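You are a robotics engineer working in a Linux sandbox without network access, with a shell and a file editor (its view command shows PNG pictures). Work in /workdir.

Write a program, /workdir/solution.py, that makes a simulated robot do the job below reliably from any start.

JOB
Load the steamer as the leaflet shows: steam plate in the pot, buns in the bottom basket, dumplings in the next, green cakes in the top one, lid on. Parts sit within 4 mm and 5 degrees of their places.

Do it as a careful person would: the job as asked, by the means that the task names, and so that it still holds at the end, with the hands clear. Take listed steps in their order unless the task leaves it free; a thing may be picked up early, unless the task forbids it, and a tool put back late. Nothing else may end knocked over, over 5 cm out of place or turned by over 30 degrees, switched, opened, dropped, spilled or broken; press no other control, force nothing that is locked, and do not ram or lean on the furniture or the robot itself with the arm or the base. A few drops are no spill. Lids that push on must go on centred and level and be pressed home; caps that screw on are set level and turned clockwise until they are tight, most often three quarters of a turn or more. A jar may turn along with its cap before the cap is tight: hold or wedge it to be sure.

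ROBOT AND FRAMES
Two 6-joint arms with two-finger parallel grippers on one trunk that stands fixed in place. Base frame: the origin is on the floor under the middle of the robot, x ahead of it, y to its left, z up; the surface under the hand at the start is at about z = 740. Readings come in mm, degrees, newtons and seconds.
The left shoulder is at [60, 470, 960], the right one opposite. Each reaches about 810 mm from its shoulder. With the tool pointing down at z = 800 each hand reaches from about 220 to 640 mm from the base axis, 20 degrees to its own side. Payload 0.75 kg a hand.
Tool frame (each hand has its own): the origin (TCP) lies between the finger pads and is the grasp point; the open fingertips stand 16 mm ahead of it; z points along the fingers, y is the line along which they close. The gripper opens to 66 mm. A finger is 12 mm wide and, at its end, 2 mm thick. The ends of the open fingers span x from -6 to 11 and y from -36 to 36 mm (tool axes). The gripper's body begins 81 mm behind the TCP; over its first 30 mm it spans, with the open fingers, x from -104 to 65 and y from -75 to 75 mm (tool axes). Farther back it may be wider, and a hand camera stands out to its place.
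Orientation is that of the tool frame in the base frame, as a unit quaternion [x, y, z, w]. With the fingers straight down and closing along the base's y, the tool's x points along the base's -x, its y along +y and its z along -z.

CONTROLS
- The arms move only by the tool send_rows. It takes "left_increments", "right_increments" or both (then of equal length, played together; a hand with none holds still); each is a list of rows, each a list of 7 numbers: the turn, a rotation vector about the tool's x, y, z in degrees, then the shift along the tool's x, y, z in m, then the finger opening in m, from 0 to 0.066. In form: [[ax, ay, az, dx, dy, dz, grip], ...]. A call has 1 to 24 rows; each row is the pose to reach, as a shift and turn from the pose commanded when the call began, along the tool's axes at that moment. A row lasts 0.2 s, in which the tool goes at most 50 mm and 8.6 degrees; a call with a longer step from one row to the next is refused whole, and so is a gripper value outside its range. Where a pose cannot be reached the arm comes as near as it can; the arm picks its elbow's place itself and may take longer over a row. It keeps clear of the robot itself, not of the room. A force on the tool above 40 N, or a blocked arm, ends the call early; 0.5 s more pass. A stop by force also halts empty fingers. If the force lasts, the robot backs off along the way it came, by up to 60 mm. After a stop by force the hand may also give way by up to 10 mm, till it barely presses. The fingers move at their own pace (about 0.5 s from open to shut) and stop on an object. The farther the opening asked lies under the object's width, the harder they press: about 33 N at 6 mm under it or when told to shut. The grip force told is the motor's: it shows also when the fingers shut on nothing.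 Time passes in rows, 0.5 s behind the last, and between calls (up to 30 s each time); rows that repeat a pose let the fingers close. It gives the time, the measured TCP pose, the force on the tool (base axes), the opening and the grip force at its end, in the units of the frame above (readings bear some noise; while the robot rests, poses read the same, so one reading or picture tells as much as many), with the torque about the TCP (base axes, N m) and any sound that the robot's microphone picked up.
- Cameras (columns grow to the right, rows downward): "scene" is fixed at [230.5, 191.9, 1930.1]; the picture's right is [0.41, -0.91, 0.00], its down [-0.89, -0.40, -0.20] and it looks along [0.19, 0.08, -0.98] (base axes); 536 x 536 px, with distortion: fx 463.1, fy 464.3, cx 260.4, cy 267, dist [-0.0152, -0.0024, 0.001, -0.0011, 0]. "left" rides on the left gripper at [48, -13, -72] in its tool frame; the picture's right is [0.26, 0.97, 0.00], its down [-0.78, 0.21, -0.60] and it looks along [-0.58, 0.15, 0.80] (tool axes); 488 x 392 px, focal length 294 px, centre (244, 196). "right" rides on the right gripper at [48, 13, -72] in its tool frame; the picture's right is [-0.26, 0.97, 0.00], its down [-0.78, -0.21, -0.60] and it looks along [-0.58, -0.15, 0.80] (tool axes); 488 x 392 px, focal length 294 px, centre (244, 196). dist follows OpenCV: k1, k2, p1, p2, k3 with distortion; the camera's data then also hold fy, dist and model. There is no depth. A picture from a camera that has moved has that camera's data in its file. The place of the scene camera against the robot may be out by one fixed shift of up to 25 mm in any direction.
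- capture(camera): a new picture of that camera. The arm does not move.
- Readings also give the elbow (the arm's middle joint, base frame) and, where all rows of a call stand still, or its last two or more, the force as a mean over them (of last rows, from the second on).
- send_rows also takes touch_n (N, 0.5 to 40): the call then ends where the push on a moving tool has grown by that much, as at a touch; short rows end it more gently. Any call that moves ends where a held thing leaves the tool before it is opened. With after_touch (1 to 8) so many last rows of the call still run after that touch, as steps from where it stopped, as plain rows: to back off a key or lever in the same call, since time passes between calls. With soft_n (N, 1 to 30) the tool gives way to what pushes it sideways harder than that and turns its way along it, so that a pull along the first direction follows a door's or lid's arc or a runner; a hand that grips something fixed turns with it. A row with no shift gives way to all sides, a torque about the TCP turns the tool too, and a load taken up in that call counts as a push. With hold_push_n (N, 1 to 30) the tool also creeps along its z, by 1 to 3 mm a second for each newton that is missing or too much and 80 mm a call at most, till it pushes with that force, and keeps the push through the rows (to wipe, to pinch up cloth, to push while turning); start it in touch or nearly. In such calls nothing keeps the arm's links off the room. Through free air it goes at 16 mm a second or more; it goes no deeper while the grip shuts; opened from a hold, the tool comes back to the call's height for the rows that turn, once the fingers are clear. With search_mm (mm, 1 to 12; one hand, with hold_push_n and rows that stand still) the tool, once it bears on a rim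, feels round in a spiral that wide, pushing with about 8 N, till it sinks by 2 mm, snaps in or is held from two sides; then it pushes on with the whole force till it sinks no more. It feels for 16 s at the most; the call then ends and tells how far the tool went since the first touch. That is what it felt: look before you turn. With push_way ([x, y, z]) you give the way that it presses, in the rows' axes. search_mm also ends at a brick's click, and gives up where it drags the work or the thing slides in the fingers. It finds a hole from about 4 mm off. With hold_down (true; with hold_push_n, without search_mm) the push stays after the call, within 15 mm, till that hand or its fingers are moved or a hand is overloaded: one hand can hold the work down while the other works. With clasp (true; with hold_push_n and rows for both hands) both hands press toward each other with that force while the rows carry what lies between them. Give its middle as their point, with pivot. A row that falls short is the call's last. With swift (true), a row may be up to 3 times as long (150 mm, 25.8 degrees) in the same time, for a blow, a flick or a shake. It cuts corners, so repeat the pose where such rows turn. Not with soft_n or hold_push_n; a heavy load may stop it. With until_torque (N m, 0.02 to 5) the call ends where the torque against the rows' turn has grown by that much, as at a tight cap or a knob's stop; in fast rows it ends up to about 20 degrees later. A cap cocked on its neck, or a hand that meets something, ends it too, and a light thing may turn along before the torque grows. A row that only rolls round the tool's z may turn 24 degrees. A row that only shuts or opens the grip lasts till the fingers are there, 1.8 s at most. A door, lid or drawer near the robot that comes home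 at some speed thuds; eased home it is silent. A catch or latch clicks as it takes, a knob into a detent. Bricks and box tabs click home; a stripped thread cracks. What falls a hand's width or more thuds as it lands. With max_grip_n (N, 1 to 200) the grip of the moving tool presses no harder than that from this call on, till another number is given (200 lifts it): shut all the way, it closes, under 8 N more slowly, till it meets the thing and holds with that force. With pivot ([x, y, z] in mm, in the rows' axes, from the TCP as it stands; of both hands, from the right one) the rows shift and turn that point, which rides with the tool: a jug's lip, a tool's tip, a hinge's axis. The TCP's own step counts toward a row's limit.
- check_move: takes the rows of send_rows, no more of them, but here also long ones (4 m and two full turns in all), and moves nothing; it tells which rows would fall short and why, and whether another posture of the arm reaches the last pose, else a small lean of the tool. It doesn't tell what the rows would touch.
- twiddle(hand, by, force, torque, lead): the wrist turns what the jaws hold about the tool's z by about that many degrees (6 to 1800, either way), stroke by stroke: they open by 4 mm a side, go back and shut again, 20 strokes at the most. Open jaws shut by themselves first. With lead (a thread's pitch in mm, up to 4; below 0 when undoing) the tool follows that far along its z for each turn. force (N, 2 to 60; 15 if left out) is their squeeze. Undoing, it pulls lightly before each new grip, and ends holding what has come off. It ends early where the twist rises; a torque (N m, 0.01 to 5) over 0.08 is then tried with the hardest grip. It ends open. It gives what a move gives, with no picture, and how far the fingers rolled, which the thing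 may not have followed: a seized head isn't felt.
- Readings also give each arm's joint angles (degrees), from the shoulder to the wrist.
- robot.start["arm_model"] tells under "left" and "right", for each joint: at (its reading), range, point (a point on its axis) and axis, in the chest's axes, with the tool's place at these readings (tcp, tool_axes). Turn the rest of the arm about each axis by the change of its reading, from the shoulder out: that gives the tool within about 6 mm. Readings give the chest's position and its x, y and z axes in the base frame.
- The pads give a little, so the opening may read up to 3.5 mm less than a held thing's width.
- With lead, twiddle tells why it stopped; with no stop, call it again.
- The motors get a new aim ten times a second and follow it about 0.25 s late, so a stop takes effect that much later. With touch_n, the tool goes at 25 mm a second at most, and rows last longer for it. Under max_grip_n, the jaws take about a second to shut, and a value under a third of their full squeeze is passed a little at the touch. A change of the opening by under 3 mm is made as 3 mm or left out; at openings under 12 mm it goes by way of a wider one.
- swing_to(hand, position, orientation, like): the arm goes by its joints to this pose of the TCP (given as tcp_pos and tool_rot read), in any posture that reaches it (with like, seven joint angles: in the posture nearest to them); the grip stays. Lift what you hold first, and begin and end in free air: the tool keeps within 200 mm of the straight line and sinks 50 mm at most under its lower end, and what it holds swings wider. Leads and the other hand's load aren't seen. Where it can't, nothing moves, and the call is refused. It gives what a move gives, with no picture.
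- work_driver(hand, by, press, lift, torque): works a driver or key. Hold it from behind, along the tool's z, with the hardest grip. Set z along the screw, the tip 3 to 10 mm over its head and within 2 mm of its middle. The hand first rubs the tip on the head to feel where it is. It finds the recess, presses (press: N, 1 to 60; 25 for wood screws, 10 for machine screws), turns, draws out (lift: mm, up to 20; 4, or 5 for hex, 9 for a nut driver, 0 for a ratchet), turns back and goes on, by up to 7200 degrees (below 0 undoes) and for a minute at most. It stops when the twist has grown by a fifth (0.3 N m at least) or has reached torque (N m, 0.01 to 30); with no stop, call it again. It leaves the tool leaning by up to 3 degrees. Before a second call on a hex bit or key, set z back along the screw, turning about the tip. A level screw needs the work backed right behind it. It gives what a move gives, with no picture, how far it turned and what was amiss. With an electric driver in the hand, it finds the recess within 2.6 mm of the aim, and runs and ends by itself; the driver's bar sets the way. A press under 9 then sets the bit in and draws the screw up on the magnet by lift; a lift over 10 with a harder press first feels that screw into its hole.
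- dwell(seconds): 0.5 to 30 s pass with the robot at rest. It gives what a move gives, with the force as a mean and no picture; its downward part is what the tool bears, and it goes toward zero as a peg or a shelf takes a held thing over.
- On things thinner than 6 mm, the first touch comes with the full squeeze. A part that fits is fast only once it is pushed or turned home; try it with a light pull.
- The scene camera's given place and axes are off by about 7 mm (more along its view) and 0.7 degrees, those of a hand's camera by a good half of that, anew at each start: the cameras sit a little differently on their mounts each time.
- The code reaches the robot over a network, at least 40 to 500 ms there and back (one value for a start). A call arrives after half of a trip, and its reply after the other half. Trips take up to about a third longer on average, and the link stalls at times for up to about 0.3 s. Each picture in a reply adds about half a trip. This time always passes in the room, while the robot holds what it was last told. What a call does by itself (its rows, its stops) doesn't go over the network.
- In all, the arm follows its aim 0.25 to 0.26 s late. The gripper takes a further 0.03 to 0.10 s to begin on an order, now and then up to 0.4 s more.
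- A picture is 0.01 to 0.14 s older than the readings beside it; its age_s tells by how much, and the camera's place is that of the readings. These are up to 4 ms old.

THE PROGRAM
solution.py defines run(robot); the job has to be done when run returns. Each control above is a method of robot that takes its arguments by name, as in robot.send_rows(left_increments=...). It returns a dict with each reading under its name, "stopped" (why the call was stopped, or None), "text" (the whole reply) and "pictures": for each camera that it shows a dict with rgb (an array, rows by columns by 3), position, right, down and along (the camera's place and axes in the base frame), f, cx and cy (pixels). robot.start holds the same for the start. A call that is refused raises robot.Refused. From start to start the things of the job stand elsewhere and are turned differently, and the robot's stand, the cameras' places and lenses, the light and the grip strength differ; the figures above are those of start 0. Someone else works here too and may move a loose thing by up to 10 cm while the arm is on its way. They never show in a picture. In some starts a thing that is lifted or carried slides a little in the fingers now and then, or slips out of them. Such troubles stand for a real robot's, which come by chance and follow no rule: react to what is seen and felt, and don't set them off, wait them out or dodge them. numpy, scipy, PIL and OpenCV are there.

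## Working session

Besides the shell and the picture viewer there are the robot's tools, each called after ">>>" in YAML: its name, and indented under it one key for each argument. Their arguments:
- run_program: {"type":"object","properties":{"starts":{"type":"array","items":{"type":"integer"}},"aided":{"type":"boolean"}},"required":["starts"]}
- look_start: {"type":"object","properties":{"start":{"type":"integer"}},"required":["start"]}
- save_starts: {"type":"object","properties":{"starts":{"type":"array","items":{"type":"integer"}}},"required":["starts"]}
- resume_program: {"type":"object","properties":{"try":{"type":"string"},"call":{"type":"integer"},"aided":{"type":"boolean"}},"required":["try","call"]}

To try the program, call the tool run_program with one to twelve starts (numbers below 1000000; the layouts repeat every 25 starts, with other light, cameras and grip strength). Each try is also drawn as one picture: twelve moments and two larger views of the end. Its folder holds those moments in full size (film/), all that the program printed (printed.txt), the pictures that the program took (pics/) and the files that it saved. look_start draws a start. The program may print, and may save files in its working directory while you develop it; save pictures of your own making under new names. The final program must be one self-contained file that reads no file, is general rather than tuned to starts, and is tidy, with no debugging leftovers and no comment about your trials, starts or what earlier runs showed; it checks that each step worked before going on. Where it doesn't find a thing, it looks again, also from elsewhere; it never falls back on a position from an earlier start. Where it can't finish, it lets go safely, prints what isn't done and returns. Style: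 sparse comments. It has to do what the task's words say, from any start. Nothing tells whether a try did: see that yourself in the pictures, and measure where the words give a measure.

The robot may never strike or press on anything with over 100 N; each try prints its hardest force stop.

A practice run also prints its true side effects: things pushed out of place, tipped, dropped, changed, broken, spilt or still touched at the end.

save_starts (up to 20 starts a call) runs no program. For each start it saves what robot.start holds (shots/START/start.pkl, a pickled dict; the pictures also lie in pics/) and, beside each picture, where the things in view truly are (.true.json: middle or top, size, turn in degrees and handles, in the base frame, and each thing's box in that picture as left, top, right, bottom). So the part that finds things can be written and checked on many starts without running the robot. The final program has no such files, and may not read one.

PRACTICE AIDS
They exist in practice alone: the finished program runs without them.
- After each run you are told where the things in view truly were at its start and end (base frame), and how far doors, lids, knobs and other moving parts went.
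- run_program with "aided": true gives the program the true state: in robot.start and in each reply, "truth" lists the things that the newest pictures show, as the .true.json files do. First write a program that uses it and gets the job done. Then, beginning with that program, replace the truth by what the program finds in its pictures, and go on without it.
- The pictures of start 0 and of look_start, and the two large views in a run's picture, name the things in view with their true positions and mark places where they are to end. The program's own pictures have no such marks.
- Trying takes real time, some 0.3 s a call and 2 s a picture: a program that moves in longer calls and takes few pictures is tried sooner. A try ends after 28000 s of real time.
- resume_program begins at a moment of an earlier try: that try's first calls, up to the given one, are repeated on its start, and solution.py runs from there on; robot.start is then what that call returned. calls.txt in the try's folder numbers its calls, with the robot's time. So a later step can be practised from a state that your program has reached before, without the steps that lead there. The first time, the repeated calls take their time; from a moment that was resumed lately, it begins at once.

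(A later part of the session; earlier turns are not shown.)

View /workdir/runs/028_start127/film.png

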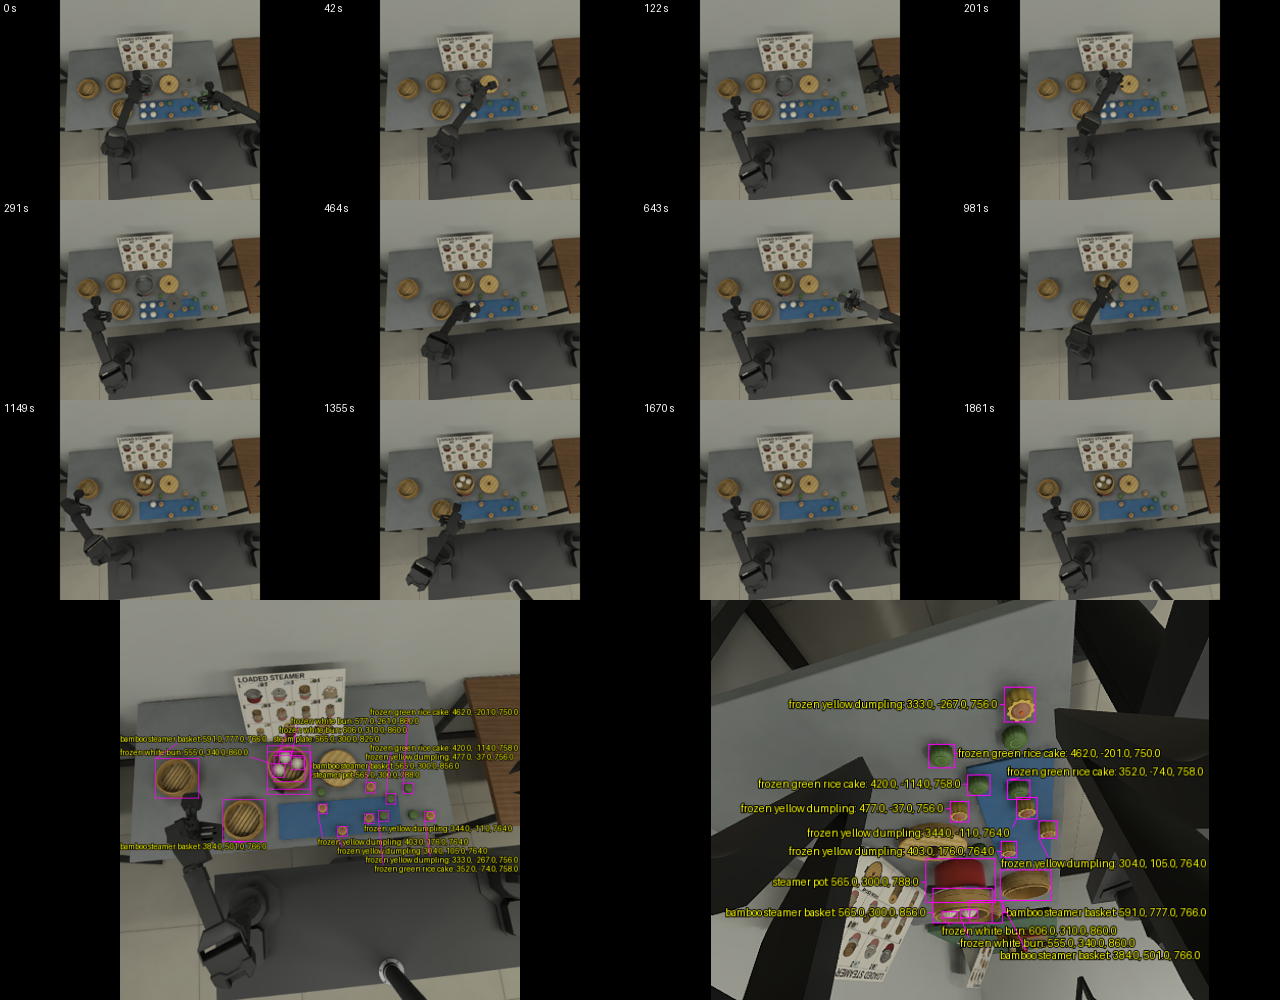

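```bash
cd /workdir; grep -v '   follow\|   route' runs/028_start127/notes.txt | cut -c1-200 | grep -v 'refit \(dumpling\|cake\)' | head -120 | tail -90; cat runs/028_start127/printed.txt | head -20
```

```text
77   plan left plate grasp 0 yaw 0.00 cost inf inf
77   relay plate 0.00 0.00 28.23 right [414.  72. 748.] ['cake']
77   relay cake 0.00 0.00 9.54 left [486. 180. 740.] []
77 TRANSFER left cake [416.4 109.2 750.4] [486. 180. 740.] 0.00
77   plan left cake grasp 2 yaw 320.00 cost 0.72 1.71
80   plan left cake grasp 2 yaw 320.00 cost 0.74 1.73
86 grasped cake 37.80 [ 0.1  0.4 -0.5]
88   load [0.3 0.5 0.4] axis [-1.4  0.6 -0. ] match 0.65 75 37.80
88   put 0.84
90   load [ 1.1 -0.5  0.4] axis [-1.1  0.1 -0. ] match 0.65 75 37.80
92   down [ 0.9 -1.   1. ] 0.12
94 TRANSFER right plate [611.1 -82.5 738.1] [414.  72. 748.] 0.00
94   plan right plate grasp 6 yaw 30.00 cost 9.15 9.80
98   refit plate [611.5 -82.4 748.3] [ 0.2  0.1 -0.8] tilt 0.56 match 0.81 117
98   refit lid [585.8  96.1 761.9] [ 0.5 -1.3 -0.8] tilt 0.87 match 0.84 161
98   plan right plate grasp 6 yaw 30.00 cost 9.57 10.22
100   refit plate [611.3 -82.9 748.4] [-0.2 -0.5  0.1] tilt 0.23 match 0.84 288
104 grasped plate 16.90 [ 0.5 -0.  -0.1]
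106   load [ 0.   0.5 -0.6] axis [ 0.2 -0.6 -0.1] match 0.76 92 16.90
106   put 0.84
108   load [-0.7  0.4 -0.1] axis [-0.  -0.4  0. ] match 0.78 92 16.90
110   down [ 0.3 -1.2 -0.3] 0.15
112 TRANSFER left plate [414.  72. 748.] [573.8 305.9 813.1] 0.00
112   plan left plate grasp 2 yaw 310.00 cost 4.41 6.74
116   refit plate [413.5  70.6 759.9] [-0.5 -1.4  0.9] tilt 0.99 match 0.80 117
116   refit lid [586.1  95.9 761.8] [ 0.3 -0.1 -0.1] tilt 0.52 match 0.83 84
116   plan left plate grasp 2 yaw 310.00 cost 4.34 6.68
118   refit plate [413.4  70.8 760.1] [-0.1  0.2  0.1] tilt 0.46 match 0.81 274
118   refit lid [586.4  96.7 762. ] [0.4 0.7 0.2] tilt 0.96 match 0.84 72
122 grasped plate 16.90 [-0.5  0.7 -0.7]
124   load [ 0.3  0.3 -0.4] axis [ 0.3 -0.2  0. ] match 0.82 82 16.90
124   put 2.21
126   wall [-1.3 -1.5  0. ]
127   load [ 0.5 -0.1 -0.3] axis [ 0.2 -0.2  0. ] match 0.77 80 16.90
130   down [-0.5 -0.3 -0.1] 0.11
138   pot [573.8 306.  739.1] [ 0.2 -0.  -0. ] 0.79 701 [[-2.0, 154.0, 318.0], [-136.0, 74.0, 318.0], [-132.0, -83.0, 321.0]]
139   wall [-1.2 -1.2  0. ]
139   handle 150.00 [ 0.1 -0.1]
139   refit plate [573.6 306.1 824.3] [-0.4  0.2  0.3] tilt 0.48 match 0.91 325
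139   plan left plate grasp 2 yaw 350.00 cost 6.28 8.61
139 SEATED plate [-0.4  0.2  0.3] pot [-0.4  0.2] 0.44 0.00 0.39
139   plan left basket grasp 7 yaw 290.00 cost 1.92 2.02
139 TRANSFER left basket [625.3 546.3 738. ] [573.9 305.9 829.1] 0.00
139   plan left basket grasp 7 yaw 290.00 cost 1.92 2.02
142   refit basket [625.6 546.1 764.2] [ 0.2 -0.2  0.2] tilt 0.53 match 0.88 187
142   plan left basket grasp 7 yaw 290.00 cost 1.92 2.01
144   refit basket [625.4 546.1 764.4] [-0.2 -0.1  0.2] tilt 0.08 match 0.83 402
148 grasped basket 10.80 [ 0.  -0.4 -2.8]
150   load [-1.8  1.6  2.3] axis [0.5 1.2 0. ] match 0.65 160 10.80
150   put 1.99
152   wall [-0.4 -0.4  0. ]
153   load [-0.7 -0.   1.2] axis [-0.2  0.9  0. ] match 0.63 160 10.80
155   load [-0.3  0.   0.5] axis [-0.3  0.5 -0. ] match 0.63 162 10.80
159   down [ 0.3 -0.2  0.9] 0.07
167   pot [573.8 305.9 739. ] [ 0.  -0.1 -0. ] 0.70 103 [[-4.0, 153.0, 336.0], [-137.0, 73.0, 335.0], [-131.0, -82.0, 337.0]]
168   wall [0.1 0.4 0. ]
168   handle 150.00 [ 0.1 -0.1]
168   refit basket [574.5 306.  855.5] [0.5 0.2 0.5] tilt 0.44 match 0.78 788
168   plan left basket grasp 6 yaw 0.00 cost 1.67 1.77
168 SEATED basket [0.3 0.2 0.5] pot [0.3 0.2] 0.35 1.50 0.08
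168   lean 0.00 0.00 [ 5.4  8.4  6.4  9.4  7.9 11.1  9.9 13.  12.  14.9]
168   plan left bun grasp 6 yaw 90.00 cost 4.45 9.24
168 TRANSFER left bun [337.  330.4 748. ] [613.7 317.  842.7] 0.00
168   plan left bun grasp 6 yaw 90.00 cost 4.45 9.24
170   refit bun [335.8 331.3 766.2] [-0.4 -0.2  1.7] tilt 4.66 match 0.95 48
170   refit bun [413.1 330.1 764.4] [-0.5 -0.3  0. ] tilt 4.71 match 0.82 32
170   plan left bun grasp 6 yaw 90.00 cost 3.87 8.67
172   refit bun [335.7 331.4 765.4] [-0.1  0.1 -0.7] tilt 5.13 match 0.68 96
172   refit bun [413.2 329.6 764.4] [ 0.  -0.5  0. ] tilt 4.71 match 0.75 15
176 grasped bun 47.20 [ 0.2 -0.8 -1.3]
176   inward [19.2 16.1 14. ] 0.33
180   load [0.6 0.  0.1] axis [ 0.2  0.2 -0.1] match 0.37 36 47.20
180   put 3.15
183   wall [-0.4  0.2  0. ]
184   load [ 0.8 -0.9  0.3] axis [ 0.2  0.2 -0.1] match 0.38 37 47.20
186   load [ 0.  -0.3 -0.3] axis [ 0.2  0.2 -0.1] match 0.48 36 47.20
190   down [0.6 0.3 2.2] 0.37
196   basket [-0.1 -0.1  0.1] 0.80 413
196   refit bun [614.6 316.1 859.7] [ 1.  -0.8  0.4] tilt 0.21 match 0.80 96
196   pleats True 64.87
196 SEATED basket [0.3 0.2 0.5] pot [0.3 0.2] 0.35 1.50 4
196   lies bun [ 1.1 -0.8  0.4] 0.21 0
196   lean 4.00 0.00 [10.9 12.3 10.  11.1 10.8 13.  12.5 14.  15.5 16.6]
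196   plan left bun grasp 0 yaw 330.00 cost 1.52 9.33
196 TRANSFER left bun [336.9 251.7 747.5] [585.4 266.4 843. ] 0.00
196   plan left bun grasp 0 yaw 330.00 cost 1.52 9.33
198   refit bun [335.3 252.8 765.5] [-0.3  0.3  1.6] tilt 5.59 match 0.76 48
198   refit bun [412.5 251.6 764.6] [-0.7  0.7  0.1] tilt 6.12 match 0.65 40
198   plan left bun grasp 0 yaw 320.00 cost 1.20 9.01
200   refit bun [335.3 252.6 765.2] [-0.1 -0.2 -0.3] tilt 5.68 match 0.75 96
trying again: a bun had gone from its place
trying again: a bun had gone from its place
stopped: the buns could not be laid in their places
not done: buns, middle basket, dumplings, top basket, cakes, lid
calls 896 real 2358 cpu 196
```

```bash
cd /workdir; cat src/e_job.py
```

```text
# ---------------------------------------------------------------- the job

# Tool poses that sweep each arm's side of the table: x, y, z, yaw, lean, roll.
SURVEY = {
    'left': [(330, 700, 1010, 0, -12, 0), (400, 680, 1000, -30, -8, -15), (330, 600, 1020, -20, 10, 12),
             (430, 560, 1000, -55, 0, -20), (300, 480, 1020, 15, -15, -15), (380, 450, 1030, -25, 22, 10),
             (230, 400, 1020, -25, -18, 10), (420, 360, 1010, 0, 20, -18), (400, 280, 1000, 30, 0, -22),
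             (330, 260, 1000, -20, 0, 22), (450, 220, 1010, -70, 0, 18), (300, 230, 1000, -60, -10, -15),
             (230, 130, 1000, -15, -20, 12), (370, 90, 1000, 15, 20, 0), (340, 40, 990, 45, 0, -20),
             (290, 50, 980, -50, -5, 20)],
    'right': [(250, -480, 1010, 20, -15, -10), (400, -480, 1010, 35, 0, -20), (520, -430, 1000, 45, 10, 15),
              (360, -450, 1000, 70, 0, 18), (480, -340, 1010, 50, 22, -10), (520, -260, 1000, 95, -5, -15),
              (400, -280, 1010, 10, 0, 20), (240, -280, 1010, 20, -18, -12), (330, -220, 1000, 60, 0, 20),
              (480, -160, 1010, 25, 25, -10), (400, -140, 1000, 60, 10, -22), (230, -100, 1000, 15, -20, -12),
              (370, -70, 1000, -5, 15, 12), (350, -50, 1010, 40, 22, -15), (300, -20, 1000, 15, 5, 22),
              (330, -100, 990, 80, -5, 10)]}
# From its resting pose the right camera watches the pot.
REST = {'left': (290, 560, 1060, 0, 0), 'right': (400, -470, 1020, 90, 20)}
COUNT = {'pot': 1, 'lid': 1, 'basket': 3, 'plate': 1, **FOOD}
# Where the leaflet puts things: height on the part below, and the foods' radius and first angle from the far handle.
SEAT = {('plate', 'pot'): 74., ('basket', 'pot'): 90., ('basket', 'basket'): 45., ('lid', 'basket'): 45.}
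RINGS = {'bun': (41., 45.), 'dumpling': (44., 36.), 'cake': (44., 36.)}
# The tilt from which food falls back on its foot.
RIGHTS_ITSELF = {'bun': 66., 'dumpling': 28., 'cake': 50.}
# The share of its outline that has to show for a thing to count as there. A bun's is often lost in shade.
PRESENT = {'bun': .38, 'dumpling': .35, 'cake': .42, 'plate': .6, 'basket': .62, 'lid': .6}
EASY, BEARABLE = 22., 45.
TRIES = 9
# A pot farther than this from the left shoulder is slid nearer, by at most so much.
FAR, SLIDE = 580., 44.


class Place:
    """Where a thing is to be let go: on a part of the steamer, or freely on the table."""

    def __init__(self, kind, offset, base=None, tip=0., hover=0.):
        self.kind, self.offset, self.base, self.tip, self.hover = kind, np.array(offset, float), base, tip, hover
        self.yaw, self.nudge, self.lean, self.misses = None, np.zeros(3), 0., 0

    def thing(self):
        return Thing(self.kind, self.base.put(self.offset) if self.base else self.offset)

    def poses(self, pos, rot, yaws):
        """Tool poses for these grasps and yaws. Food may lean towards the left arm on the edge of its foot."""
        goal = self.thing()
        edge = unit((shoulder('left') - goal.pos) * [1, 1, 0]) * .8 * goal.shape.radius
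        spin = turn(unit(np.cross(UP, edge)) * self.lean)
        goal = Thing(self.kind, goal.pos + edge - spin @ edge + UP * self.hover, spin @ UP)
        return around(goal, *tipped(goal.shape, pos, rot, self.tip), yaws)

    def missed(self, thing):
        """Leads the next attempt against this one's error."""
        self.misses += 1
        off = (thing.pos - self.thing().pos) * [1, 1, 0]
        if norm(off) < 6:
            self.nudge = .6 * self.nudge - (.4 if thing.kind in FOOD else .25) * off


def presence(thing):
    return PRESENT[thing.kind] - .12 * tumbled(thing)


def half_turn(angle):
    return (angle + 90) % 180 - 90


def apart(a, b):
    return norm((a.pos - b.pos)[:2])


class Job:
    def __init__(self, robot):
        self.robot, self.room = robot, Room()
        self.left, self.right = self.arms = Arm(robot, 'left'), Arm(robot, 'right')
        self.left.other, self.right.other = self.right, self.left
        self.active, self.stack, self.pot_known, self.may_slide = None, [], False, True
        self.wall, self.blocked_spots, self.filled = np.array([-14., -58., 40.]), [], {}
        self.dice = np.random.default_rng(1)
        self.to_do = ['steam plate', 'bottom basket', 'buns', 'middle basket', 'dumplings',
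                      'top basket', 'cakes', 'lid']

    # ------------------------------------------------------------ moving about

    def rest(self, arm):
        return arm.joints(np.array(REST[arm.hand][:3]), tool(*REST[arm.hand][3:]))

    def travel(self, arm, q):
        if self.active not in (None, arm):
            self.travel(self.active, self.rest(self.active))
        self.active = arm
        if not arm.load:
            arm.opening = OPEN
        arm.follow(self.room.route(arm, q, self.room.things))
        if arm.adrift:
            arm.swing(arm.aim)

    def view(self, arm, thing, aim=None, like=None, used=(), towards=None):
        """A picture with the thing at about `aim` in the tool's frame, and the tool turned about as given.

        It is taken away from the places used before, or from about the direction given.
        """
        yaw, lean, far = np.mgrid[0:360:15., -15:61:15., 1:3.1:.5].reshape(3, -1)
        rot, radius = tool(yaw, lean), thing.shape.radius
        pos = thing.middle - np.einsum('nij,nj->ni', rot, np.outer(far, aim or (5 - .5 * radius, 0, 70 + radius)))
        cost = self.room.rate(arm, pos, rot, [], OPEN, self.room.things, margin=10)
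        cost += 5 * (far - 1) + (lean / 40) ** 2 + between(rot, arm.pose()[1] if like is None else like) / 40
        eye = pos + rot @ arm.mount()[0]
        for other in used:
            cost += 6 * ramp(unit(eye - thing.middle) @ unit(other - thing.middle), np.cos(.5), 1)
        if towards is not None:
            cost += 30 * norm(unit(eye - thing.middle) - towards)
        order, skin = np.argsort(cost)[:25], thing.put(thing.shape.skin[::3] * [.9, .9, 1] + UP * 2)
        best = min(order, key=lambda i: cost[i] + 12 * hidden(skin, eye[i], self.room.but(thing)).mean())
        if cost[best] > 120:
            raise Trouble('the %s cannot be looked at' % thing.kind)
        self.travel(arm, arm.joints(pos[best], rot[best]))
        return arm.look()

    def views(self, arm, thing, count):
        views = []
        for _ in range(count):
            views.append(self.view(arm, thing, used=[v.pos for v in views]))
        return views

    def nearer_arm(self, thing):
        return self.left if thing.pos[1] > 0 or (self.active is self.left and thing.pos[1] > -80) else self.right

    # ------------------------------------------------------------ mapping

    def sweep(self, arm, jitter=0.):
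        views = []
        for station in SURVEY[arm.hand]:
            station = station + self.dice.uniform(-1, 1, 6) * jitter * [25, 25, 10, 10, 5, 5]
            q = arm.joints(station[:3], tool(*station[3:]))
            if in_range(q) and self.room.gaps(*body(arm, q[None], OPEN), self.room.things).min() > 25:
                self.travel(arm, q)
                views.append(arm.look())
        return views

    def spot_all(self, views):
        found = []
        for kind, count in COUNT.items():
            found += detect(kind, views, found, most=count)
        return found

    def align(self, arm, found, known):
        """Levels the arm's frame on the table and lays it over what the other arm has seen."""
        flat = [t for t in found if t.tilt < 6 and abs(self.room.off_board(t.pos)) > 15]
        pairs = [(t.pos, k.pos) for t in found for k in known if t.kind == k.kind and norm(t.pos - k.pos) < 35]
        pairs, feet = np.reshape(pairs, (-1, 2, 3)), np.reshape([t.pos for t in flat], (-1, 3))

        def moved(points, v):
            rel = points - shoulder(arm.hand)
            pitched = rel + np.radians(v[1]) * np.cross(unit(np.cross(UP, rel)), rel)
            return shoulder(arm.hand) + pitched @ turn(UP * v[0]).T + v[2:]

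        def errors(v):
            return np.r_[moved(feet, v)[:, 2] - self.room.level(feet),
                         (moved(pairs[:, 0], v) - pairs[:, 1])[:, :2].ravel() / 2, v / [1, .4, 8, 8, 6]]

        v = least_squares(errors, np.zeros(5), loss='soft_l1').x
        arm.cal[:2] += v[:2]
        arm.shift = arm.shift + v[2:]
        dbg('align', arm.hand, v, len(pairs), errors(v)[:len(feet)])

    def survey(self):
        for arm in self.arms[::-1]:
            arm.swing(self.rest(arm))
        views, features = {}, []
        for arm in self.arms:
            views[arm] = []
            for jitter in (0., 1., 1.):
                views[arm] += self.sweep(arm, jitter)
                points, doubt = calibrate(arm, views[arm])
                dbg('calibrated', arm.hand, len(points), float(doubt), arm.cal)
                if doubt < .45:
                    break
            else:
                raise Trouble('the %s camera could not be calibrated' % arm.hand)
            features.append(points)
            arm.grey = table_grey(views[arm])
            for view in views[arm]:
                view.update()
            self.room.board = find_board(views[arm])
            self.align(arm, self.spot_all(views[arm]), self.room.things)
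            for view in views[arm]:
                view.update()
            self.merge(arm, self.spot_all(views[arm]), views[arm])
        views = views[self.left] + views[self.right]
        self.room.board = find_board(views)
        for kind, count in COUNT.items():
            if len(self.loose(kind)) > count:
                ranked = sorted(self.loose(kind), key=lambda t: -fit(t, facing(t, views), self.room.but(t)).match)
                dbg('SURPLUS', [(t.kind, t.pos) for t in ranked[count:]])
                self.room.things = self.room.but(*ranked[count:])
        self.stack = self.stock('pot', 1)[:1]
        if not self.stack:
            raise Trouble('the pot cannot be found')
        self.room.leaflet = find_leaflet(np.vstack(features), self.stack[0])
        self.room.things = [t for t in self.room.things if t in self.stack or self.room.real(t)]
        self.room.extent = cv2.convexHull(np.float32([t.pos[:2] for t in self.room.things]))
        dbg('board', self.room.board, 'leaflet', self.room.leaflet)
        for t in self.room.things: dbg('thing', t.kind, t.middle, float(t.tilt), float(t.match), t.points, t.yaw)
        for kind, count in COUNT.items():
            self.stock(kind, count - (kind == 'pot'))

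    def merge(self, arm, found, views):
        for thing in found:
            twins = [t for t in self.room.things if clash(t, thing)]
            if not twins:
                self.room.things.append(thing)
                if thing.kind == 'basket':
                    thing.yaw = slat_direction(thing, facing(thing, views))
            elif twins[0].kind == thing.kind in ('plate', *FOOD) and thing.pos[1] * SIDE[arm.hand] > 0:
                twins[0].become(thing)

    def levels(self, kind):
        """The heights at which a thing of this kind can have come to lie."""
        top = [t for t in self.stack if t.kind != 'plate' or kind in FOOD][-1:]
        if kind in FOOD:
            return [z + k for z in [TABLE] + [t.pos[2] + FLOOR - BOARD / 2 for t in top] for k in (0, 20)]
        return [TABLE + 4, TABLE + 22] + [t.pos[2] + SEAT.get((kind, t.kind), 0) + 4 for t in top]

    def loose(self, kind):
        return [t for t in self.room.but(*self.stack) if t.kind == kind]

    def stock(self, kind, count):
        """The loose things of this kind, after a look all over the table if there are too few."""
        for arm in self.arms:
            missing = count - len(self.loose(kind))
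            if missing > 0:
                dbg('STOCK', kind, missing, arm.hand)
                views = self.sweep(arm, 1.)
                if self.stack and arm is self.left:
                    views += self.views(arm, self.stack[-1], 2)
                found = detect(kind, views, self.room.things, self.levels(kind), missing, self.room.real)
                self.merge(arm, found, views)
        return self.loose(kind)

    def lying_on(self, part):
        return [t for t in self.room.things if t.kind in FOOD and t.middle[2] > part.pos[2]
                and norm((t.middle - part.pos)[:2]) < part.shape.radius - 8]

    def refit(self, thing, views, least, **spreads):
        """Updates the thing from the views. False if it is not there, None if they do not show its place."""
        seen = fit(thing, views, self.room.but(thing), **spreads)
        dbg('  refit', thing.kind, seen.middle, seen.middle - thing.middle, 'tilt', float(seen.tilt), 'match', float(seen.match), seen.points) if seen.points else None
        if seen.points < 20:
            return None
        if seen.match > least:
            thing.become(seen)
        return seen.match > least

    def examine(self, thing):
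        """Measures the thing from close by, however it lies. False if it is not there."""
        views, others = self.views(self.nearer_arm(thing), thing, 3), self.room.but(thing)
        seen = fit_tumbled(thing, views, others)
        if wrong_way_up(seen, views, others):
            seen = fit(Thing(seen.kind, seen.pos + 24 * seen.axis, -seen.axis), views, others, tilt=8)
        dbg('examined', seen.middle, float(seen.tilt), float(seen.match), seen.points)
        if seen.match < presence(seen) + .06 * (thing.kind in FOOD):
            return False
        thing.become(seen)
        if thing.kind == 'basket':
            thing.yaw = slat_direction(thing, views)
        return True

    def search(self, thing):
        """Looks around for a thing that is no longer where it was, and then all over the table."""
        dbg('SEARCH', thing.kind, thing.pos)
        arm, centre, views, used = self.nearer_arm(thing), Thing('lid', thing.pos), [], []
        for _ in range(5):
            views.append(self.view(arm, centre, (-40, 0, 180), used=used))
            used.append(views[-1].pos)
            if len(views) < 2:
                continue
            # What fell may have nudged its neighbours or taken their place.
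            gone = [t for t in self.room.but(thing) if len(used) > 2 and t.kind in FOOD and apart(t, centre) < 180
                    and self.refit(t, views, presence(t), side=4., up=1., tilt=2.) is False]
            others = self.room.but(thing, *gone)
            for seen in detect(thing.kind, views, others, self.levels(thing.kind), 1, self.room.real):
                thing.become(seen)
                dbg('found', thing.middle, float(thing.tilt), float(seen.match), seen.points, len(gone))
                if self.examine(thing):
                    self.room.things = self.room.but(*[t for t in gone if clash(t, thing)])
                    return
                views = []
        self.room.things.remove(thing)
        self.stock(thing.kind, len(self.loose(thing.kind)) + 1)
        raise Trouble('a %s had gone from its place' % thing.kind)

    def confirm(self, thing):
        if not self.examine(thing):
< truncated lines 296-604 >
...(arm, thing, self.room.but(thing, *without)).min() for arm in self.arms)

        now = effort(piece)
        near = [t for t in self.room.but(piece) if t.kind in FOOD and norm(t.middle - piece.middle) < 80]
        if now > BEARABLE and near:
            costs = {t: max(effort(t), effort(piece, t)) for t in near}
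            dbg('hemmed in', piece.kind, float(now), np.array(list(costs.values())))
            if min(costs.values()) < now - 25:
                self.set_aside(min(costs, key=costs.get))

    def bring(self, thing, place):
        thing.tries += 1
        if thing.kind in FOOD:
            self.make_room(thing)
            self.choose_release(thing, place)
        for _ in range(4):
            if tumbled(thing):
                self.relay(thing, place)
        if tumbled(thing):
            raise Trouble('the %s does not stand up' % thing.kind)
        direct = self.plan(self.left, thing, place)[0]
        if direct > EASY:
            self.relay(thing, place, direct)
        self.transfer(self.left, thing, place)

    # ------------------------------------------------------------ the pot

    def shift_steamer(self, shift):
        pot = self.stack[0]
        for thing in [t for t in self.room.things if t is pot or (apart(t, pot) < 80 and t.pos[2] > pot.pos[2] + 50)]:
            thing.pos = thing.pos + shift

    def to_axis(self, point):
        pot = self.stack[0]
        return (pot.put(UP * (point - pot.pos)[2]) - point) * [1, 1, 0]

    def wall_seen(self):
        """Where the right camera sees the pot's wall, counted from the pot's mapped place."""
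        spot = red_wall(self.right.look(), self.stack[0])
        dbg('  wall', None if spot is None else spot - self.stack[0].pos - self.wall)
        return self.wall if spot is None else spot - self.stack[0].pos

    def watch_pot(self):
        shift = self.wall_seen() - self.wall
        if norm(shift) > 18:
            self.shift_steamer(shift)
            self.pot_known = False
            raise Trouble('the pot had been moved')

    def strayed(self, top, views):
        """How far the steamer is from its mapped place: by a wide search for a rim, or else by the red wall."""
        rims = [t for t in dict.fromkeys(self.stack + [top]) if t.kind != 'plate']
        for rim in rims[::-1][:2]:
            for seen in detect(rim.kind, views, self.room.but(top, *self.stack), [rim.pos[2]], 1, self.room.real):
                if apart(seen, rim) > 5:
                    return (seen.pos - rim.pos) * [1, 1, 0]
        return self.wall_seen() - self.wall

    def measure(self, top):
        """Fits the pot and the topmost part from the same views, taken around the near handle."""
        pot, self.pot_known = self.stack[0], False
        for attempt in range(4):
            inward = shoulder('left') - pot.pos
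            near = np.degrees(np.arctan2(inward[1], inward[0]))
            near += 0 if pot.yaw is None else np.clip(half_turn(pot.yaw - near), -40, 40)
            centre = Thing('lid', [*pot.pos[:2], (pot.middle[2] + top.middle[2]) / 2])
            views = [self.view(self.left, centre, (-110, 0, 165), towards=turn(UP * (near + angle)) @ [.55, 0, .84])
                     for angle in (-60, 0, 60)]
            up, tilt = (1.5, 1.) if top.kind in ('pot', 'plate') else (.3, .02)
            seen = max((fit(pot, views, self.room.but(pot), side, up, tilt) for side in (2., 7.)), key=worth)
            dbg('  pot', seen.pos, seen.pos - pot.pos, float(seen.match), seen.points, [np.round(v.pos - pot.pos).tolist() for v in views])
            found = seen.points > 45 and seen.match > .61
            if found and attempt < 2 and top in self.stack[2:]:  # so little of the pot shows that the basket must agree
                basket = Thing(top.kind, top.pos + seen.pos - pot.pos)
                found = fit(basket, views, self.room.but(top), 2., 1., .5).match > .6
            shift = seen.pos - pot.pos if found else self.strayed(top, views)
            self.shift_steamer(shift)
            if found and norm(shift) < 12:
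                break
        else:
            raise Trouble('the pot cannot be measured')
        pot.axis = seen.axis
        pot.yaw, self.wall = handle_direction(pot, views[1:2]), self.wall_seen()
        dbg('  handle', float(pot.yaw), 57.3 * pot.axis[:2])
        if top is pot or self.refit(top, views, .5, side=3., up=3., tilt=1.5):
            if top.kind == 'basket':
                top.yaw = slat_direction(top, views)
        elif top not in self.stack:
            self.search(top)
        elif not self.examine(top):
            raise Trouble('the %s is not where it was' % top.kind)
        self.pot_known = True

    def slide_pot(self):
        """Brings a far pot a little nearer to the left arm."""
        pot = self.stack[0]
        spots = pot.pos + np.vstack([circle(72) * SLIDE * k for k in (0, .5, .75, 1)])
        gaps = [norm((spots - t.pos)[:, :2]) - t.shape.radius - 18 * (t.kind in FOOD) for t in self.room.but(pot)]
        room = np.min(gaps + [self.room.off_board(spots) + 6], axis=0) - pot.shape.radius
        far = norm((spots - shoulder('left'))[:, :2]) + 3 * np.maximum(-room, 0)
        goal, lag = spots[np.argmin(far)], 3.
        dbg('SLIDE', goal - pot.pos, float(far[0]), float(far.min()))
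        if far[0] > FAR and far.min() < far[0] - 15:
            for _ in range(2):
                way = (goal - pot.pos) * [1, 1, 0]
                if 6 < norm(way) < SLIDE + 1 and abs(lag) < 22:
                    self.draw(pot, way + unit(way) * lag)
                    lag += (goal - pot.pos) @ unit(way) - 2

    def draw(self, pot, way):
        """Draws the empty pot along with the open fingers inside it."""
        arm = self.left
        for lean in (12, 24, 36):
            rot = tool(np.degrees(np.arctan2(-way[1], -way[0])), lean)
            touch = pot.pos + unit(way) * (44 - lean / 3) + UP * 81 - rot[:, 2] * 16
            clear = touch - unit(way) * 14
            if in_range(arm.joints(np.array([clear + UP * LIFT, touch + way]), rot), -.1).all():
                self.travel(arm, arm.joints(clear + UP * LIFT, rot))
                self.watch_pot()
                arm.line(clear, rot)
                self.shift_steamer(way)
                try:
                    arm.line(touch + way, rot, 5.)
                    dbg('  slid', way, arm.pose()[0] - touch)
                finally:
                    self.pot_known = self.may_slide = False
                    arm.line(arm.pose()[0] - unit(way) * 12, rot)
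                    arm.line(arm.pose()[0] + UP * LIFT, rot)
                return self.measure(pot)

    # ------------------------------------------------------------ the leaflet's steps

    def sits(self, part, place, slack):
        """Whether the part is in its place, to a fine tolerance that each step of slack widens."""
        pot, goal = self.stack[0], place.thing()
        off = max(apart(part, goal), norm(self.to_axis(part.pos)) - max(norm(self.to_axis(place.base.pos)) - 2, 0))
        twist = 0 if place.yaw is None else abs(half_turn(part.yaw - pot.yaw))
        tilt = np.degrees(norm(part.axis - pot.axis))
        dbg('SEATED', part.kind, part.pos - goal.pos, 'pot', -self.to_axis(part.pos)[:2], float(tilt), float(twist), slack)
        return (off < 2.4 + .35 * slack and twist < 2.8 + .45 * slack
                and abs(part.pos[2] - goal.pos[2]) < 3 + .3 * slack and tilt < 1.1 + .4 * slack)

    def seat(self, place, part=None):
        """Sets a part on the steamer, if need be again, till it is measured to sit in its place."""
        pot, kind, base = self.stack[0], place.kind, place.base
        for _ in range(TRIES):
            try:
                if not self.pot_known:
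                    self.measure(part if part in self.room.things and apart(part, pot) < 40 else self.stack[-1])
                if self.may_slide:
                    self.slide_pot()
                    self.may_slide = False
                way = self.to_axis(base.put(UP * SEAT[kind, base.kind]))
                place.offset = UP * SEAT[kind, base.kind] + way / max(norm(way), 1)
                place.yaw = pot.yaw if kind == 'basket' else None
                if part not in self.room.things:
                    if not (self.stock(kind, 1) or self.stock(kind, 1)):
                        break
                    part = min(self.loose(kind), key=lambda t: apart(t, pot))
                if apart(part, pot) > 40:
                    for piece in self.lying_on(part):
                        self.set_aside(piece)
                self.bring(part, place)
                self.measure(part)
                effort = self.plan(self.left, part, place)[0] / EASY  # of setting it once more
                if self.sits(part, place, min(place.misses + effort, 4)):
                    self.room.things = self.room.but(*set(self.lying_on(base)) - set(self.lying_on(part)))
                    self.stack.append(part)
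                    return part
                place.missed(part)
                if place.misses == 2 and base in self.filled and not self.lying_on(part):
                    self.relay(part, place)  # to check the basket below, which it may have nudged
                    self.fill(*self.filled[base])
            except Trouble as trouble:
                print('trying again:', trouble)
        raise Trouble('the %s could not be seated' % kind)

    def inspect(self, basket):
        """Measures the basket and all that lies in it."""
        if not self.pot_known:
            self.measure(basket)
        views = self.views(self.left, basket, 2)
        seen = fit(basket, views, self.room.but(basket), side=2., up=1., tilt=.3)
        dbg('  basket', seen.pos - basket.pos, float(seen.match), seen.points)
        self.pot_known = seen.match > .5 and apart(seen, basket) < 3.5
        if not self.pot_known:
            self.measure(basket)
            views = self.views(self.left, basket, 2)
            seen = fit(basket, views, self.room.but(basket), side=2., up=1., tilt=.3)
        for piece in self.lying_on(basket):
            expected = piece.pos = piece.pos + seen.pos - basket.pos
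            least, tilt = (.42, 1.) if piece.kind == 'bun' else (.54, 4.)
            if (self.refit(piece, views, least, side=3., up=1.5, tilt=tilt) and norm(piece.pos - expected) < 6
                    and not wrong_way_up(piece, views, self.room.but(piece))):
                piece.pos = piece.pos - seen.pos + basket.pos
            else:
                self.confirm(piece)

    def next_move(self, basket, kind, places):
        """The piece to move next and its place in the basket, or None when all lie right."""
        inside = self.lying_on(basket)
        waiting = [t for t in self.loose(kind) if t not in inside]
        for piece in inside:
            place = min(places, key=lambda p: apart(p.thing(), piece))
            dbg('  lies', piece.kind, piece.pos - place.thing().pos, float(piece.tilt), place.misses)
            crowded = any(apart(place.thing(), other) < 1.9 * piece.shape.radius
                          for other in inside if other is not piece)
            if piece.kind != kind or (crowded and apart(place.thing(), piece) > 12):
                return piece, None
        for piece in sorted(inside, key=lambda t: -min(apart(p.thing(), t) for p in places)):
            place = min(places, key=lambda p: apart(p.thing(), piece))
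            # It has to be in place both as the basket stands and as the pot does.
            off = max(norm((piece.pos - place.thing().pos + k * self.to_axis(basket.pos))[:2]) for k in (-.5, .5))
            if (off > min(3.5 + .1 * place.misses, 4.) or piece.tilt > 12 or piece.pos[2] - place.thing().pos[2] > 6
                    or (off > 3 + .25 * place.misses and self.plan(self.left, piece, place)[0] < 15 * off)):
                place.missed(piece)
                return piece, place
        for place in sorted(places, key=lambda p: -norm(p.thing().pos - shoulder('left'))):
            if all(apart(place.thing(), piece) > 12 for piece in inside):
                return min(waiting, key=lambda t: (t.tries + tumbled(t), norm(t.pos - shoulder('left')))), place

    def fill(self, seat, kind):
        """Lays the food in its ring in the top basket, the far places first."""
        pot, basket, (radius, first) = self.stack[0], self.stack[-1], RINGS[kind]
        places, ahead = [Place(kind, UP, basket) for _ in range(FOOD[kind])], half_turn(pot.yaw)
        for attempt in range(2 * TRIES + len(places)):
            try:
                if attempt:
                    self.inspect(basket)
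                    self.keep_seated(basket, seat)
                yaw = ahead + (half_turn(pot.yaw - ahead) + half_turn(basket.yaw - ahead)) / 2 + first
                for place, way in zip(places, circle(len(places)) @ turn(UP * yaw).T):
                    place.offset = way * radius + UP * FLOOR + self.to_axis(basket.pos) / 2
                short = all(len(self.stock(kind, len(places))) < len(places) for _ in range(2))
                if short and set(self.loose(kind)) <= set(self.lying_on(basket)):
                    break
                move = self.next_move(basket, kind, places)
                if move and move[1]:
                    self.bring(*move)
                elif move:
                    self.set_aside(move[0])
                else:
                    self.measure(basket)
                    if self.sits(basket, seat, 4):
                        self.filled[basket] = seat, kind
                        return
            except Trouble as trouble:
                print('trying again:', trouble)
        raise Trouble('the %ss could not be laid in their places' % kind)

    def keep_seated(self, basket, seat):
        """Seats a basket again, with all that is in it, if it has been nudged off its place."""
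        if not self.sits(basket, seat, 4):
            self.stack.pop()
            try:
                self.seat(seat, basket)
            finally:
                self.stack += [basket] * (basket not in self.stack)
            self.inspect(basket)

    def load(self):
        self.survey()
        base = self.stack[0]
        self.seat(Place('plate', UP, base))
        self.to_do.pop(0)
        for kind in FOOD:
            place = Place('basket', UP, base)
            base = self.seat(place)
            self.to_do.pop(0)
            self.fill(place, kind)
            self.to_do.pop(0)
        self.seat(Place('lid', UP, base))
        self.to_do.pop(0)

    def park(self):
        if self.active:
            self.travel(self.active, self.rest(self.active))


def run(robot):
    job = Job(robot)
    for work in (job.load, job.park):
        try:
            work()
        except Exception as trouble:
            print('stopped:', trouble)
            dbg(__import__('traceback').format_exc())
    print('not done: ' + ', '.join(job.to_do) if job.to_do else 'the steamer is loaded')
```

```bash
cd /workdir; sed -n 292,610p src/e_job.py
```

```text
        raise Trouble('a %s had gone from its place' % thing.kind)

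    def confirm(self, thing):
        if not self.examine(thing):
            self.search(thing)

    # ------------------------------------------------------------ planning

    def pick_costs(self, arm, thing, things, roomy=(18, 8)):
        pos, rot = around(thing, *grasps(thing)[:2], YAWS)
        ways, width = [-rot[..., 2] * APPROACH, UP * LIFT], GRIPS[thing.kind][2]
        return np.array([self.room.rate(arm, pos, rot, ways, min(width + k, OPEN), things + [thing]) for k in roomy])

    def put_costs(self, arm, place, things, pos, rot, yaws=YAWS, slack=0.):
        width = GRIPS[place.kind][2] + 6
        return self.room.rate(arm, *place.poses(pos, rot, yaws), [UP * LIFT], width, things, slack=slack)

    def choose_release(self, piece, place):
        """Sets how far the food leans and hovers as it is let go, so that the fingers clear the basket's rim."""
        (pos, rot, cost), totals = grasps(place.thing()), {}
        for place.lean, place.hover in itertools.product((0., 4., 8., 12., 16.), (0., 4.)):
            best = (self.put_costs(self.left, place, self.room.but(piece), pos, rot).min(1) + cost).min()
            totals[place.lean, place.hover] = best + place.lean / 2 + 1.3 * place.hover
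        place.lean, place.hover = min(totals, key=totals.get)
        dbg('  lean', place.lean, place.hover, np.array(list(totals.values())))

    def plan(self, arm, thing, place):
        """Cost, tool pose and opening of the best grasp that also serves at the place."""
        others, (pos, rot, cost) = self.room.but(thing), grasps(thing)
        pick = self.pick_costs(arm, thing, others) + cost[:, None]
        for failed in thing.failed_grasps:
            unlike = between(around(thing, pos, rot, YAWS)[1].reshape(-1, 3, 3), failed)
            pick += 10 * ramp(unlike, 35, 15).reshape(len(pos), -1)
        put = self.put_costs(arm, place, others, pos, rot, YAWS + (0 if place.yaw is None else place.yaw - thing.yaw))
        any_way = put.min(1, keepdims=True)
        if place.yaw is not None:
            any_way = np.minimum(any_way + 20, np.minimum(put, np.roll(put, len(YAWS) // 2, 1)))
        total = pick + any_way
        k, g, y = np.unravel_index(np.argmin(total), total.shape)
        pos, rot = around(thing, pos[g:g + 1], rot[g:g + 1], YAWS[y:y + 1])
        dbg('  plan', arm.hand, thing.kind, 'grasp', int(g), 'yaw', float(YAWS[y]), 'cost', float(pick[k, g, y]), float(total[k, g, y]))
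        return total[k, g, y], pos[0, 0], rot[0, 0], min(GRIPS[thing.kind][2] + (18, 8)[k], OPEN)

    def level_spots(self, radius):
        spots = GRID[::4, ::4].reshape(-1, 3)
        edge = self.room.off_board(spots)
        on_table = np.array([cv2.pointPolygonTest(self.room.extent, tuple(s[:2]), True) > 0 for s in spots])
        spots = spots[(edge < -28) | (on_table & (edge > radius + 8))]
        for blocked in self.blocked_spots:
            spots = spots[norm((spots - blocked)[:, :2]) > 40]
        return spots + np.outer(self.room.level(spots), UP)

    def best_relay(self, thing, place, things, tip, hover):
        """Cost, arm, place and food in the way for bringing the thing to where the left arm can take it on."""
        pos, rot, cost = grasps(Thing(thing.kind, thing.pos))
        final = self.put_costs(self.left, place, things, pos, rot).min(1) + cost
        pos, rot, cost = grasps(thing)
        spots = self.level_spots(thing.shape.radius)
        gaps = np.array([norm((spots - t.pos)[:, :2]) - t.shape.radius - 14 * (t.kind == 'pot')
                         for t in things]) - thing.shape.radius
        movable = [thing.kind not in FOOD and t.kind in FOOD and t in self.room.things for t in things]
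        cleared = (gaps < 10) & np.array(movable)[:, None]
        room = np.where(cleared, 99, gaps).min(0)
        crowding = np.where(room > 8, 8 * np.exp(-abs(room) / (60 if tumbled(thing) else 12)), np.inf)
        crowding += (6 * cleared.sum(0) + norm(spots - thing.pos) / 80
                     + 10 * (thing.kind in FOOD) * self.room.exposure(spots))
        best = np.inf, None, None, []
        for arm in self.arms:
            pick, tried = self.pick_costs(arm, thing, things).min((0, 2)) + cost, []
            far = np.array([norm((spots - shoulder(hand))[:, :2]) for hand in ('left', arm.hand)])
            for i in np.argsort(crowding + (np.maximum(far - 560, 0) ** 2).sum(0) / 2500):
                if (len(tried) < 10 and pick.min() + crowding[i] < best[0]
                        and all(norm(spots[i] - s) > 25 for s in tried)):
                    tried.append(spots[i])
                    there = Place(thing.kind, spots[i], None, tip, hover)
                    rest = list(itertools.compress(things, ~cleared[:, i]))
                    put = self.put_costs(arm, there, rest, pos, rot).min(1)
                    retake = self.pick_costs(self.left, Thing(thing.kind, spots[i]), rest, (18,)).min((0, 2))
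                    total = (pick + put).min() + crowding[i] + (retake + final).min()
                    if total < best[0]:
                        best = total, arm, there, list(itertools.compress(things, cleared[:, i]))
        dbg('  relay', thing.kind, tip, hover, float(best[0]), best[1] and best[1].hand, best[2] and best[2].offset, [t.kind for t in best[3]])
        return best

    # ------------------------------------------------------------ handling

    def approach(self, arm, thing, place):
        """Brings the open fingers before the thing and measures it. Returns the tool pose and opening that grasp it."""
        cost, pos, rot, opening = self.plan(arm, thing, place)
        views = [self.view(arm, thing, like=rot, used=[pos - rot[..., 2] * APPROACH + rot @ arm.mount()[0]])]
        tilt, least = 8. if thing.kind in ('dumpling', 'cake') and not tumbled(thing) else 2., presence(thing)
        for attempt in range(5):
            before = thing.middle
            if not (self.refit(thing, views, least, side=4. if attempt else 7., up=3. if attempt else 2., tilt=tilt)
                    and fit(thing, views[-1:], self.room.but(thing), side=2., up=2., tilt=2.).match > least):
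                thing.failed_grasps.append(rot)
                self.search(thing)
                raise Trouble('the %s had been moved' % thing.kind)
            if thing.kind == 'basket':
                thing.yaw = slat_direction(thing, views)
            if attempt < 2:
                self.check_neighbours(thing, views[-1])
            pos = pos + thing.middle - before
            if attempt and norm(pos - arm.pose()[0] - rot[..., 2] * APPROACH) < 9:
                return pos, rot, opening
            cost, pos, rot, opening = self.plan(arm, thing, place)
            if cost > 4 * BEARABLE:
                raise Trouble('the %s cannot be grasped there' % thing.kind)
            self.travel(arm, arm.joints(pos - rot[..., 2] * APPROACH, rot))
            views[1:] = [arm.look()]
        raise Trouble('the %s does not keep still' % thing.kind)

    def check_neighbours(self, thing, view):
        for other in self.room.but(thing, *self.stack):
            if apart(other, thing) < 130 + thing.shape.radius:
                if self.refit(other, [view], presence(other) - .1, side=3., up=1., tilt=1.) is False:
                    self.confirm(other)

    def take(self, arm, thing, place):
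        pos, rot, opening = self.approach(arm, thing, place)
        radius, _, width, force = GRIPS[thing.kind]
        thing.failed_grasps.append(rot)
        arm.set_fingers(opening)
        arm.line(pos, rot)
        for _ in range(3):
            arm.set_fingers(0., max_grip_n=force)
            if arm.width < width + 2.5:
                break
            arm.lower(-2.)
        dbg('grasped', thing.kind, arm.width, (arm.pose()[0] - pos) @ rot)
        if not width - 3.3 < arm.width < width + 2.5:
            raise Trouble('the grasp missed the %s' % thing.kind)
        pos, rot = arm.taken_at = arm.pose()
        self.room.things.remove(thing)
        arm.load = Thing(thing.kind, (thing.pos - pos) @ rot, thing.axis @ rot)
        arm.load.pos[1] += radius * np.sign(arm.load.middle[1]) - arm.load.middle[1]
        arm.load.yaw = None if thing.yaw is None else thing.yaw - heading(rot)
        arm.grasp = arm.load.copy()
        for way in self.way_up(arm):
            arm.line(pos + way, rot)
        self.check_load(arm)
        if radius:
            # A basket swings about the pinched spot as the pads close on its wall.
            arm.load.yaw += np.degrees((arm.load.middle - arm.grasp.middle)[0] / arm.grasp.middle[1])

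    def way_up(self, arm):
        """The legs of the lift. Food is kept low until it is away from the table's edge."""
        (pos, rot), middle, exposure = arm.pose(), arm.carried(arm.load).middle, self.room.exposure
        least, best = 2 * LIFT * exposure(middle) * (arm.load.kind in FOOD), [UP * LIFT]
        for low, far, angle in itertools.product((14, 26, 38), (25, 50, 75), (0, 20, -20, 40, -40, 60, -60)):
            way = turn(UP * angle) @ [far, 0, 0]
            risk = low * exposure(middle) + LIFT * exposure(middle + way) + far / 4
            if risk < least:
                legs = [UP * low, way + UP * low, way + UP * LIFT]
                path = arm.joints(pos + np.vstack([np.linspace(a, b, 9)[1:] for a, b in zip(legs, legs[1:])]), rot)
                if (in_range(path).all()
                        and self.room.gaps(*body(arm, path, arm.width, arm.load), self.room.things).min() > 7):
                    least, best = risk, legs
        dbg('  inward', best[-2], float(exposure(middle))) if len(best) > 1 else None
        return best

    def check_load(self, arm):
        """Refits the load, which can slide between the pads and swing about their line."""
        if arm.grasp.axis[2] > -.5:  # held from below or from the side, only to be turned over
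            return
        (pos, rot), guess = arm.pose(), arm.carried(arm.grasp)
        turns = rot.T * np.array([[1.], [1. if guess.kind == 'bun' else 4.], [1.]])
        slides = np.array([[2.1, 0, 1.3], [0, .5, 0], [-.3, 0, .5]]) if guess.kind in FOOD else np.diag([3., .5, 3.])
        modes = np.vstack([np.c_[slides @ rot.T, np.zeros((3, 3))],
                           np.c_[np.cross(np.radians(turns), guess.middle - pos - rot @ PINCH), turns]])
        seen = (fit_held_basket if guess.kind == 'basket' else fit)(guess, [arm.look()], modes=modes)
        dbg('  load', (seen.middle - guess.middle) @ rot, 'axis', 57.3 * (seen.axis - guess.axis) @ rot, 'match', float(seen.match), seen.points, arm.width)
        if seen.points > 15 and seen.match > (.7 if seen.kind == 'plate' else .4):
            arm.load.become(Thing(seen.kind, (seen.pos - pos) @ rot, seen.axis @ rot))

    def put_pose(self, arm, place, keep=False):
        """The tool pose that stands the load on its place: the best one, or the one turned as now."""
        (pos, rot), held, goal = arm.pose(), arm.carried(arm.load), place.thing()
        pos, rot = ((pos - held.pos) @ upright(held.axis))[None], (upright(held.axis).T @ rot)[None]
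        turned = heading(tipped(goal.shape, pos, rot, place.tip)[1][0])
        yaws, extra = heading(arm.pose()[1]) - turned + (np.zeros(1) if keep else np.arange(-180, 180, 5.)), 0
        if place.yaw is not None:
            twist = half_turn(place.yaw - arm.load.yaw - heading(arm.pose()[1]))
            extra = 0 if keep else 20 * (np.arange(-180, 180, 5) % 180 != 0) + abs(np.arange(-180, 180, 5) + twist) / 30
            yaws = yaws + (0 if keep and abs(twist) > 15 else twist)
        if not keep:
            cost = self.put_costs(arm, place, self.room.things, pos, rot, yaws, .045)[0] + extra
            dbg('  put', float(cost.min()))
            if cost.min() > 4 * BEARABLE:
                raise Trouble('the %s cannot be put down as it is held' % held.kind)
            yaws = yaws[[np.argmin(cost)]]
        pos, rot = place.poses(pos, rot, yaws)
        return pos[0, 0] + place.nudge, rot[0, 0]

    def put(self, arm, thing, place):
        pos, rot = self.put_pose(arm, place)
        self.travel(arm, arm.joints(pos + UP * LIFT, rot))
        if place.base:
            self.watch_pot()
        self.check_load(arm)
        above, press = (0. if place.hover else 5., .5) if thing.kind in FOOD else (17., 2.5)
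        pos, rot = self.put_pose(arm, place, keep=True)
        if thing.kind == 'plate' and place.base:  # centred before it enters the pot's collar
            arm.settle(arm.joints(pos + UP * 29, rot), 1., arm.load.pos)
            above = 6.
        arm.line(*arm.pose(arm.raised(arm.joints(pos, rot), above)))
        if thing.kind not in ('cake', 'plate'):  # their outlines are unsure this low down
            self.check_load(arm)
        pos, rot = self.put_pose(arm, place, keep=True)
        if place.base:
            arm.settle(arm.raised(arm.joints(pos, rot), above), .65, arm.load.pos)
        if not place.hover:
            arm.lower(arm.pose()[0][2] - pos[2] + press)
        dbg('  down', arm.carried(arm.load).pos - place.thing().pos, float(arm.carried(arm.load).tilt))
        if arm.pose()[0][2] - pos[2] > 10:
            arm.line(pos + UP * LIFT, rot, 8.)
            if place.base:
                self.pot_known = False
            else:
                self.blocked_spots.append(place.offset)
            raise Trouble('something is in the way of the %s' % thing.kind)
        self.release(arm, thing, None if place.tip else place.thing())

    def release(self, arm, thing, there=None):
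        thing.become(there or arm.carried(arm.load))
        thing.yaw = None if arm.load.yaw is None else arm.load.yaw + heading(arm.pose()[1])
        self.room.things.append(thing)
        arm.load = None
        self.back_off(arm, thing)

    def back_off(self, arm, thing):
        arm.set_fingers(min(GRIPS[thing.kind][2] + (6 if thing.kind in FOOD else 14), OPEN))
        pos, rot = arm.pose()
        for way in (UP * LIFT, -rot[:, 2] * LIFT, UP * LIFT / 2):
            if in_range(arm.joints(pos + way, rot), .08):
                return arm.line(pos + way, rot, 8.)

    def transfer(self, arm, thing, place):
        dbg('TRANSFER', arm.hand, thing.kind, thing.pos, place.thing().pos, place.tip)
        try:
            self.take(arm, thing, place)
            self.put(arm, thing, place)
            thing.failed_grasps.clear()
        except Exception as trouble:
            dbg('failed:', trouble)
            self.recover(arm, thing, isinstance(trouble, Slip))
            raise

    def recover(self, arm, thing, slipped):
        """Frees the hand after a transfer went wrong: puts the load back, or looks where it fell."""
        if not arm.load:
            if arm.opening < OPEN:
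                self.back_off(arm, thing)
                self.confirm(thing)
            return
        pos, rot = arm.taken_at
        for _ in range(3):
            try:
                if not slipped and norm(arm.pose()[0] - pos) > 8:
                    self.travel(arm, arm.joints(pos + UP * LIFT, rot))
                    arm.line(pos, rot, 8.)
            except Trouble as trouble:
                print('while putting back:', trouble)
                slipped = isinstance(trouble, Slip)
        if slipped:
            thing.failed_grasps.clear()
        elif norm(arm.pose()[0] - pos) <= 8:
            self.release(arm, thing)
            return self.confirm(thing)
        below = Thing(thing.kind, arm.carried(arm.load).middle)
        floors = [t.pos[2] + (FLOOR if thing.kind in FOOD else t.shape.height)
                  for t in self.stack if apart(t, below) < t.shape.radius]
        below.pos[2] = max(floors + [self.room.level(below.pos)])
        self.release(arm, thing, below)
        self.search(thing)

    def relay(self, thing, place, to_beat=np.inf, reserved=()):
        """Sets the thing down where the left arm gets at it well, unless that costs more than given.

        Food that has tumbled is turned towards upright on the way.
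        """
        ways, things = [(0., 0., 0.)], self.room.but(thing) + list(reserved)
        if tumbled(thing):
            # Each way is an extra cost, the tilt that is left and the height of the release.
            most = RIGHTS_ITSELF[thing.kind]
            ways = [(0., most / 2, 0.), (4., most, 0.), (14., most, 10.), (28., most, 22.)]
            ways += [(35., 100., 0.)] * (thing.tilt > 135 and thing.kind != 'bun') + [(100., thing.tilt, 0.)]
        options = [(np.inf,) * 5]
        for extra, tip, hover in ways:
            if options[0][0] > extra + 12:
                option = self.best_relay(thing, place, things, tip, hover)
                options = sorted(options + [(extra + option[0], *option)], key=lambda option: option[0])
        _, cost, arm, there, in_way = options[0]
        if min(cost, to_beat) > 3 * BEARABLE:
            self.confirm(thing)
            raise Trouble('the %s is out of reach' % thing.kind)
        if cost >= to_beat:
            return False
        for piece in in_way:
            self.set_aside(piece, [there.thing()])
        overturned = tumbled(thing)
        self.transfer(arm, thing, there)
        if overturned:
            self.search(thing)
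        return True

    def set_aside(self, piece, reserved=()):
        self.relay(piece, Place(piece.kind, UP * 270, self.stack[0]), reserved=reserved)

    def make_room(self, piece):
        """Takes a neighbour away from food that is hemmed in."""
        def effort(thing, *without):
            return min(self.pick_costs(arm, thing, self.room.but(thing, *without)).min() for arm in self.arms)

        now = effort(piece)
        near = [t for t in self.room.but(piece) if t.kind in FOOD and norm(t.middle - piece.middle) < 80]
        if now > BEARABLE and near:
            costs = {t: max(effort(t), effort(piece, t)) for t in near}
            dbg('hemmed in', piece.kind, float(now), np.array(list(costs.values())))
```

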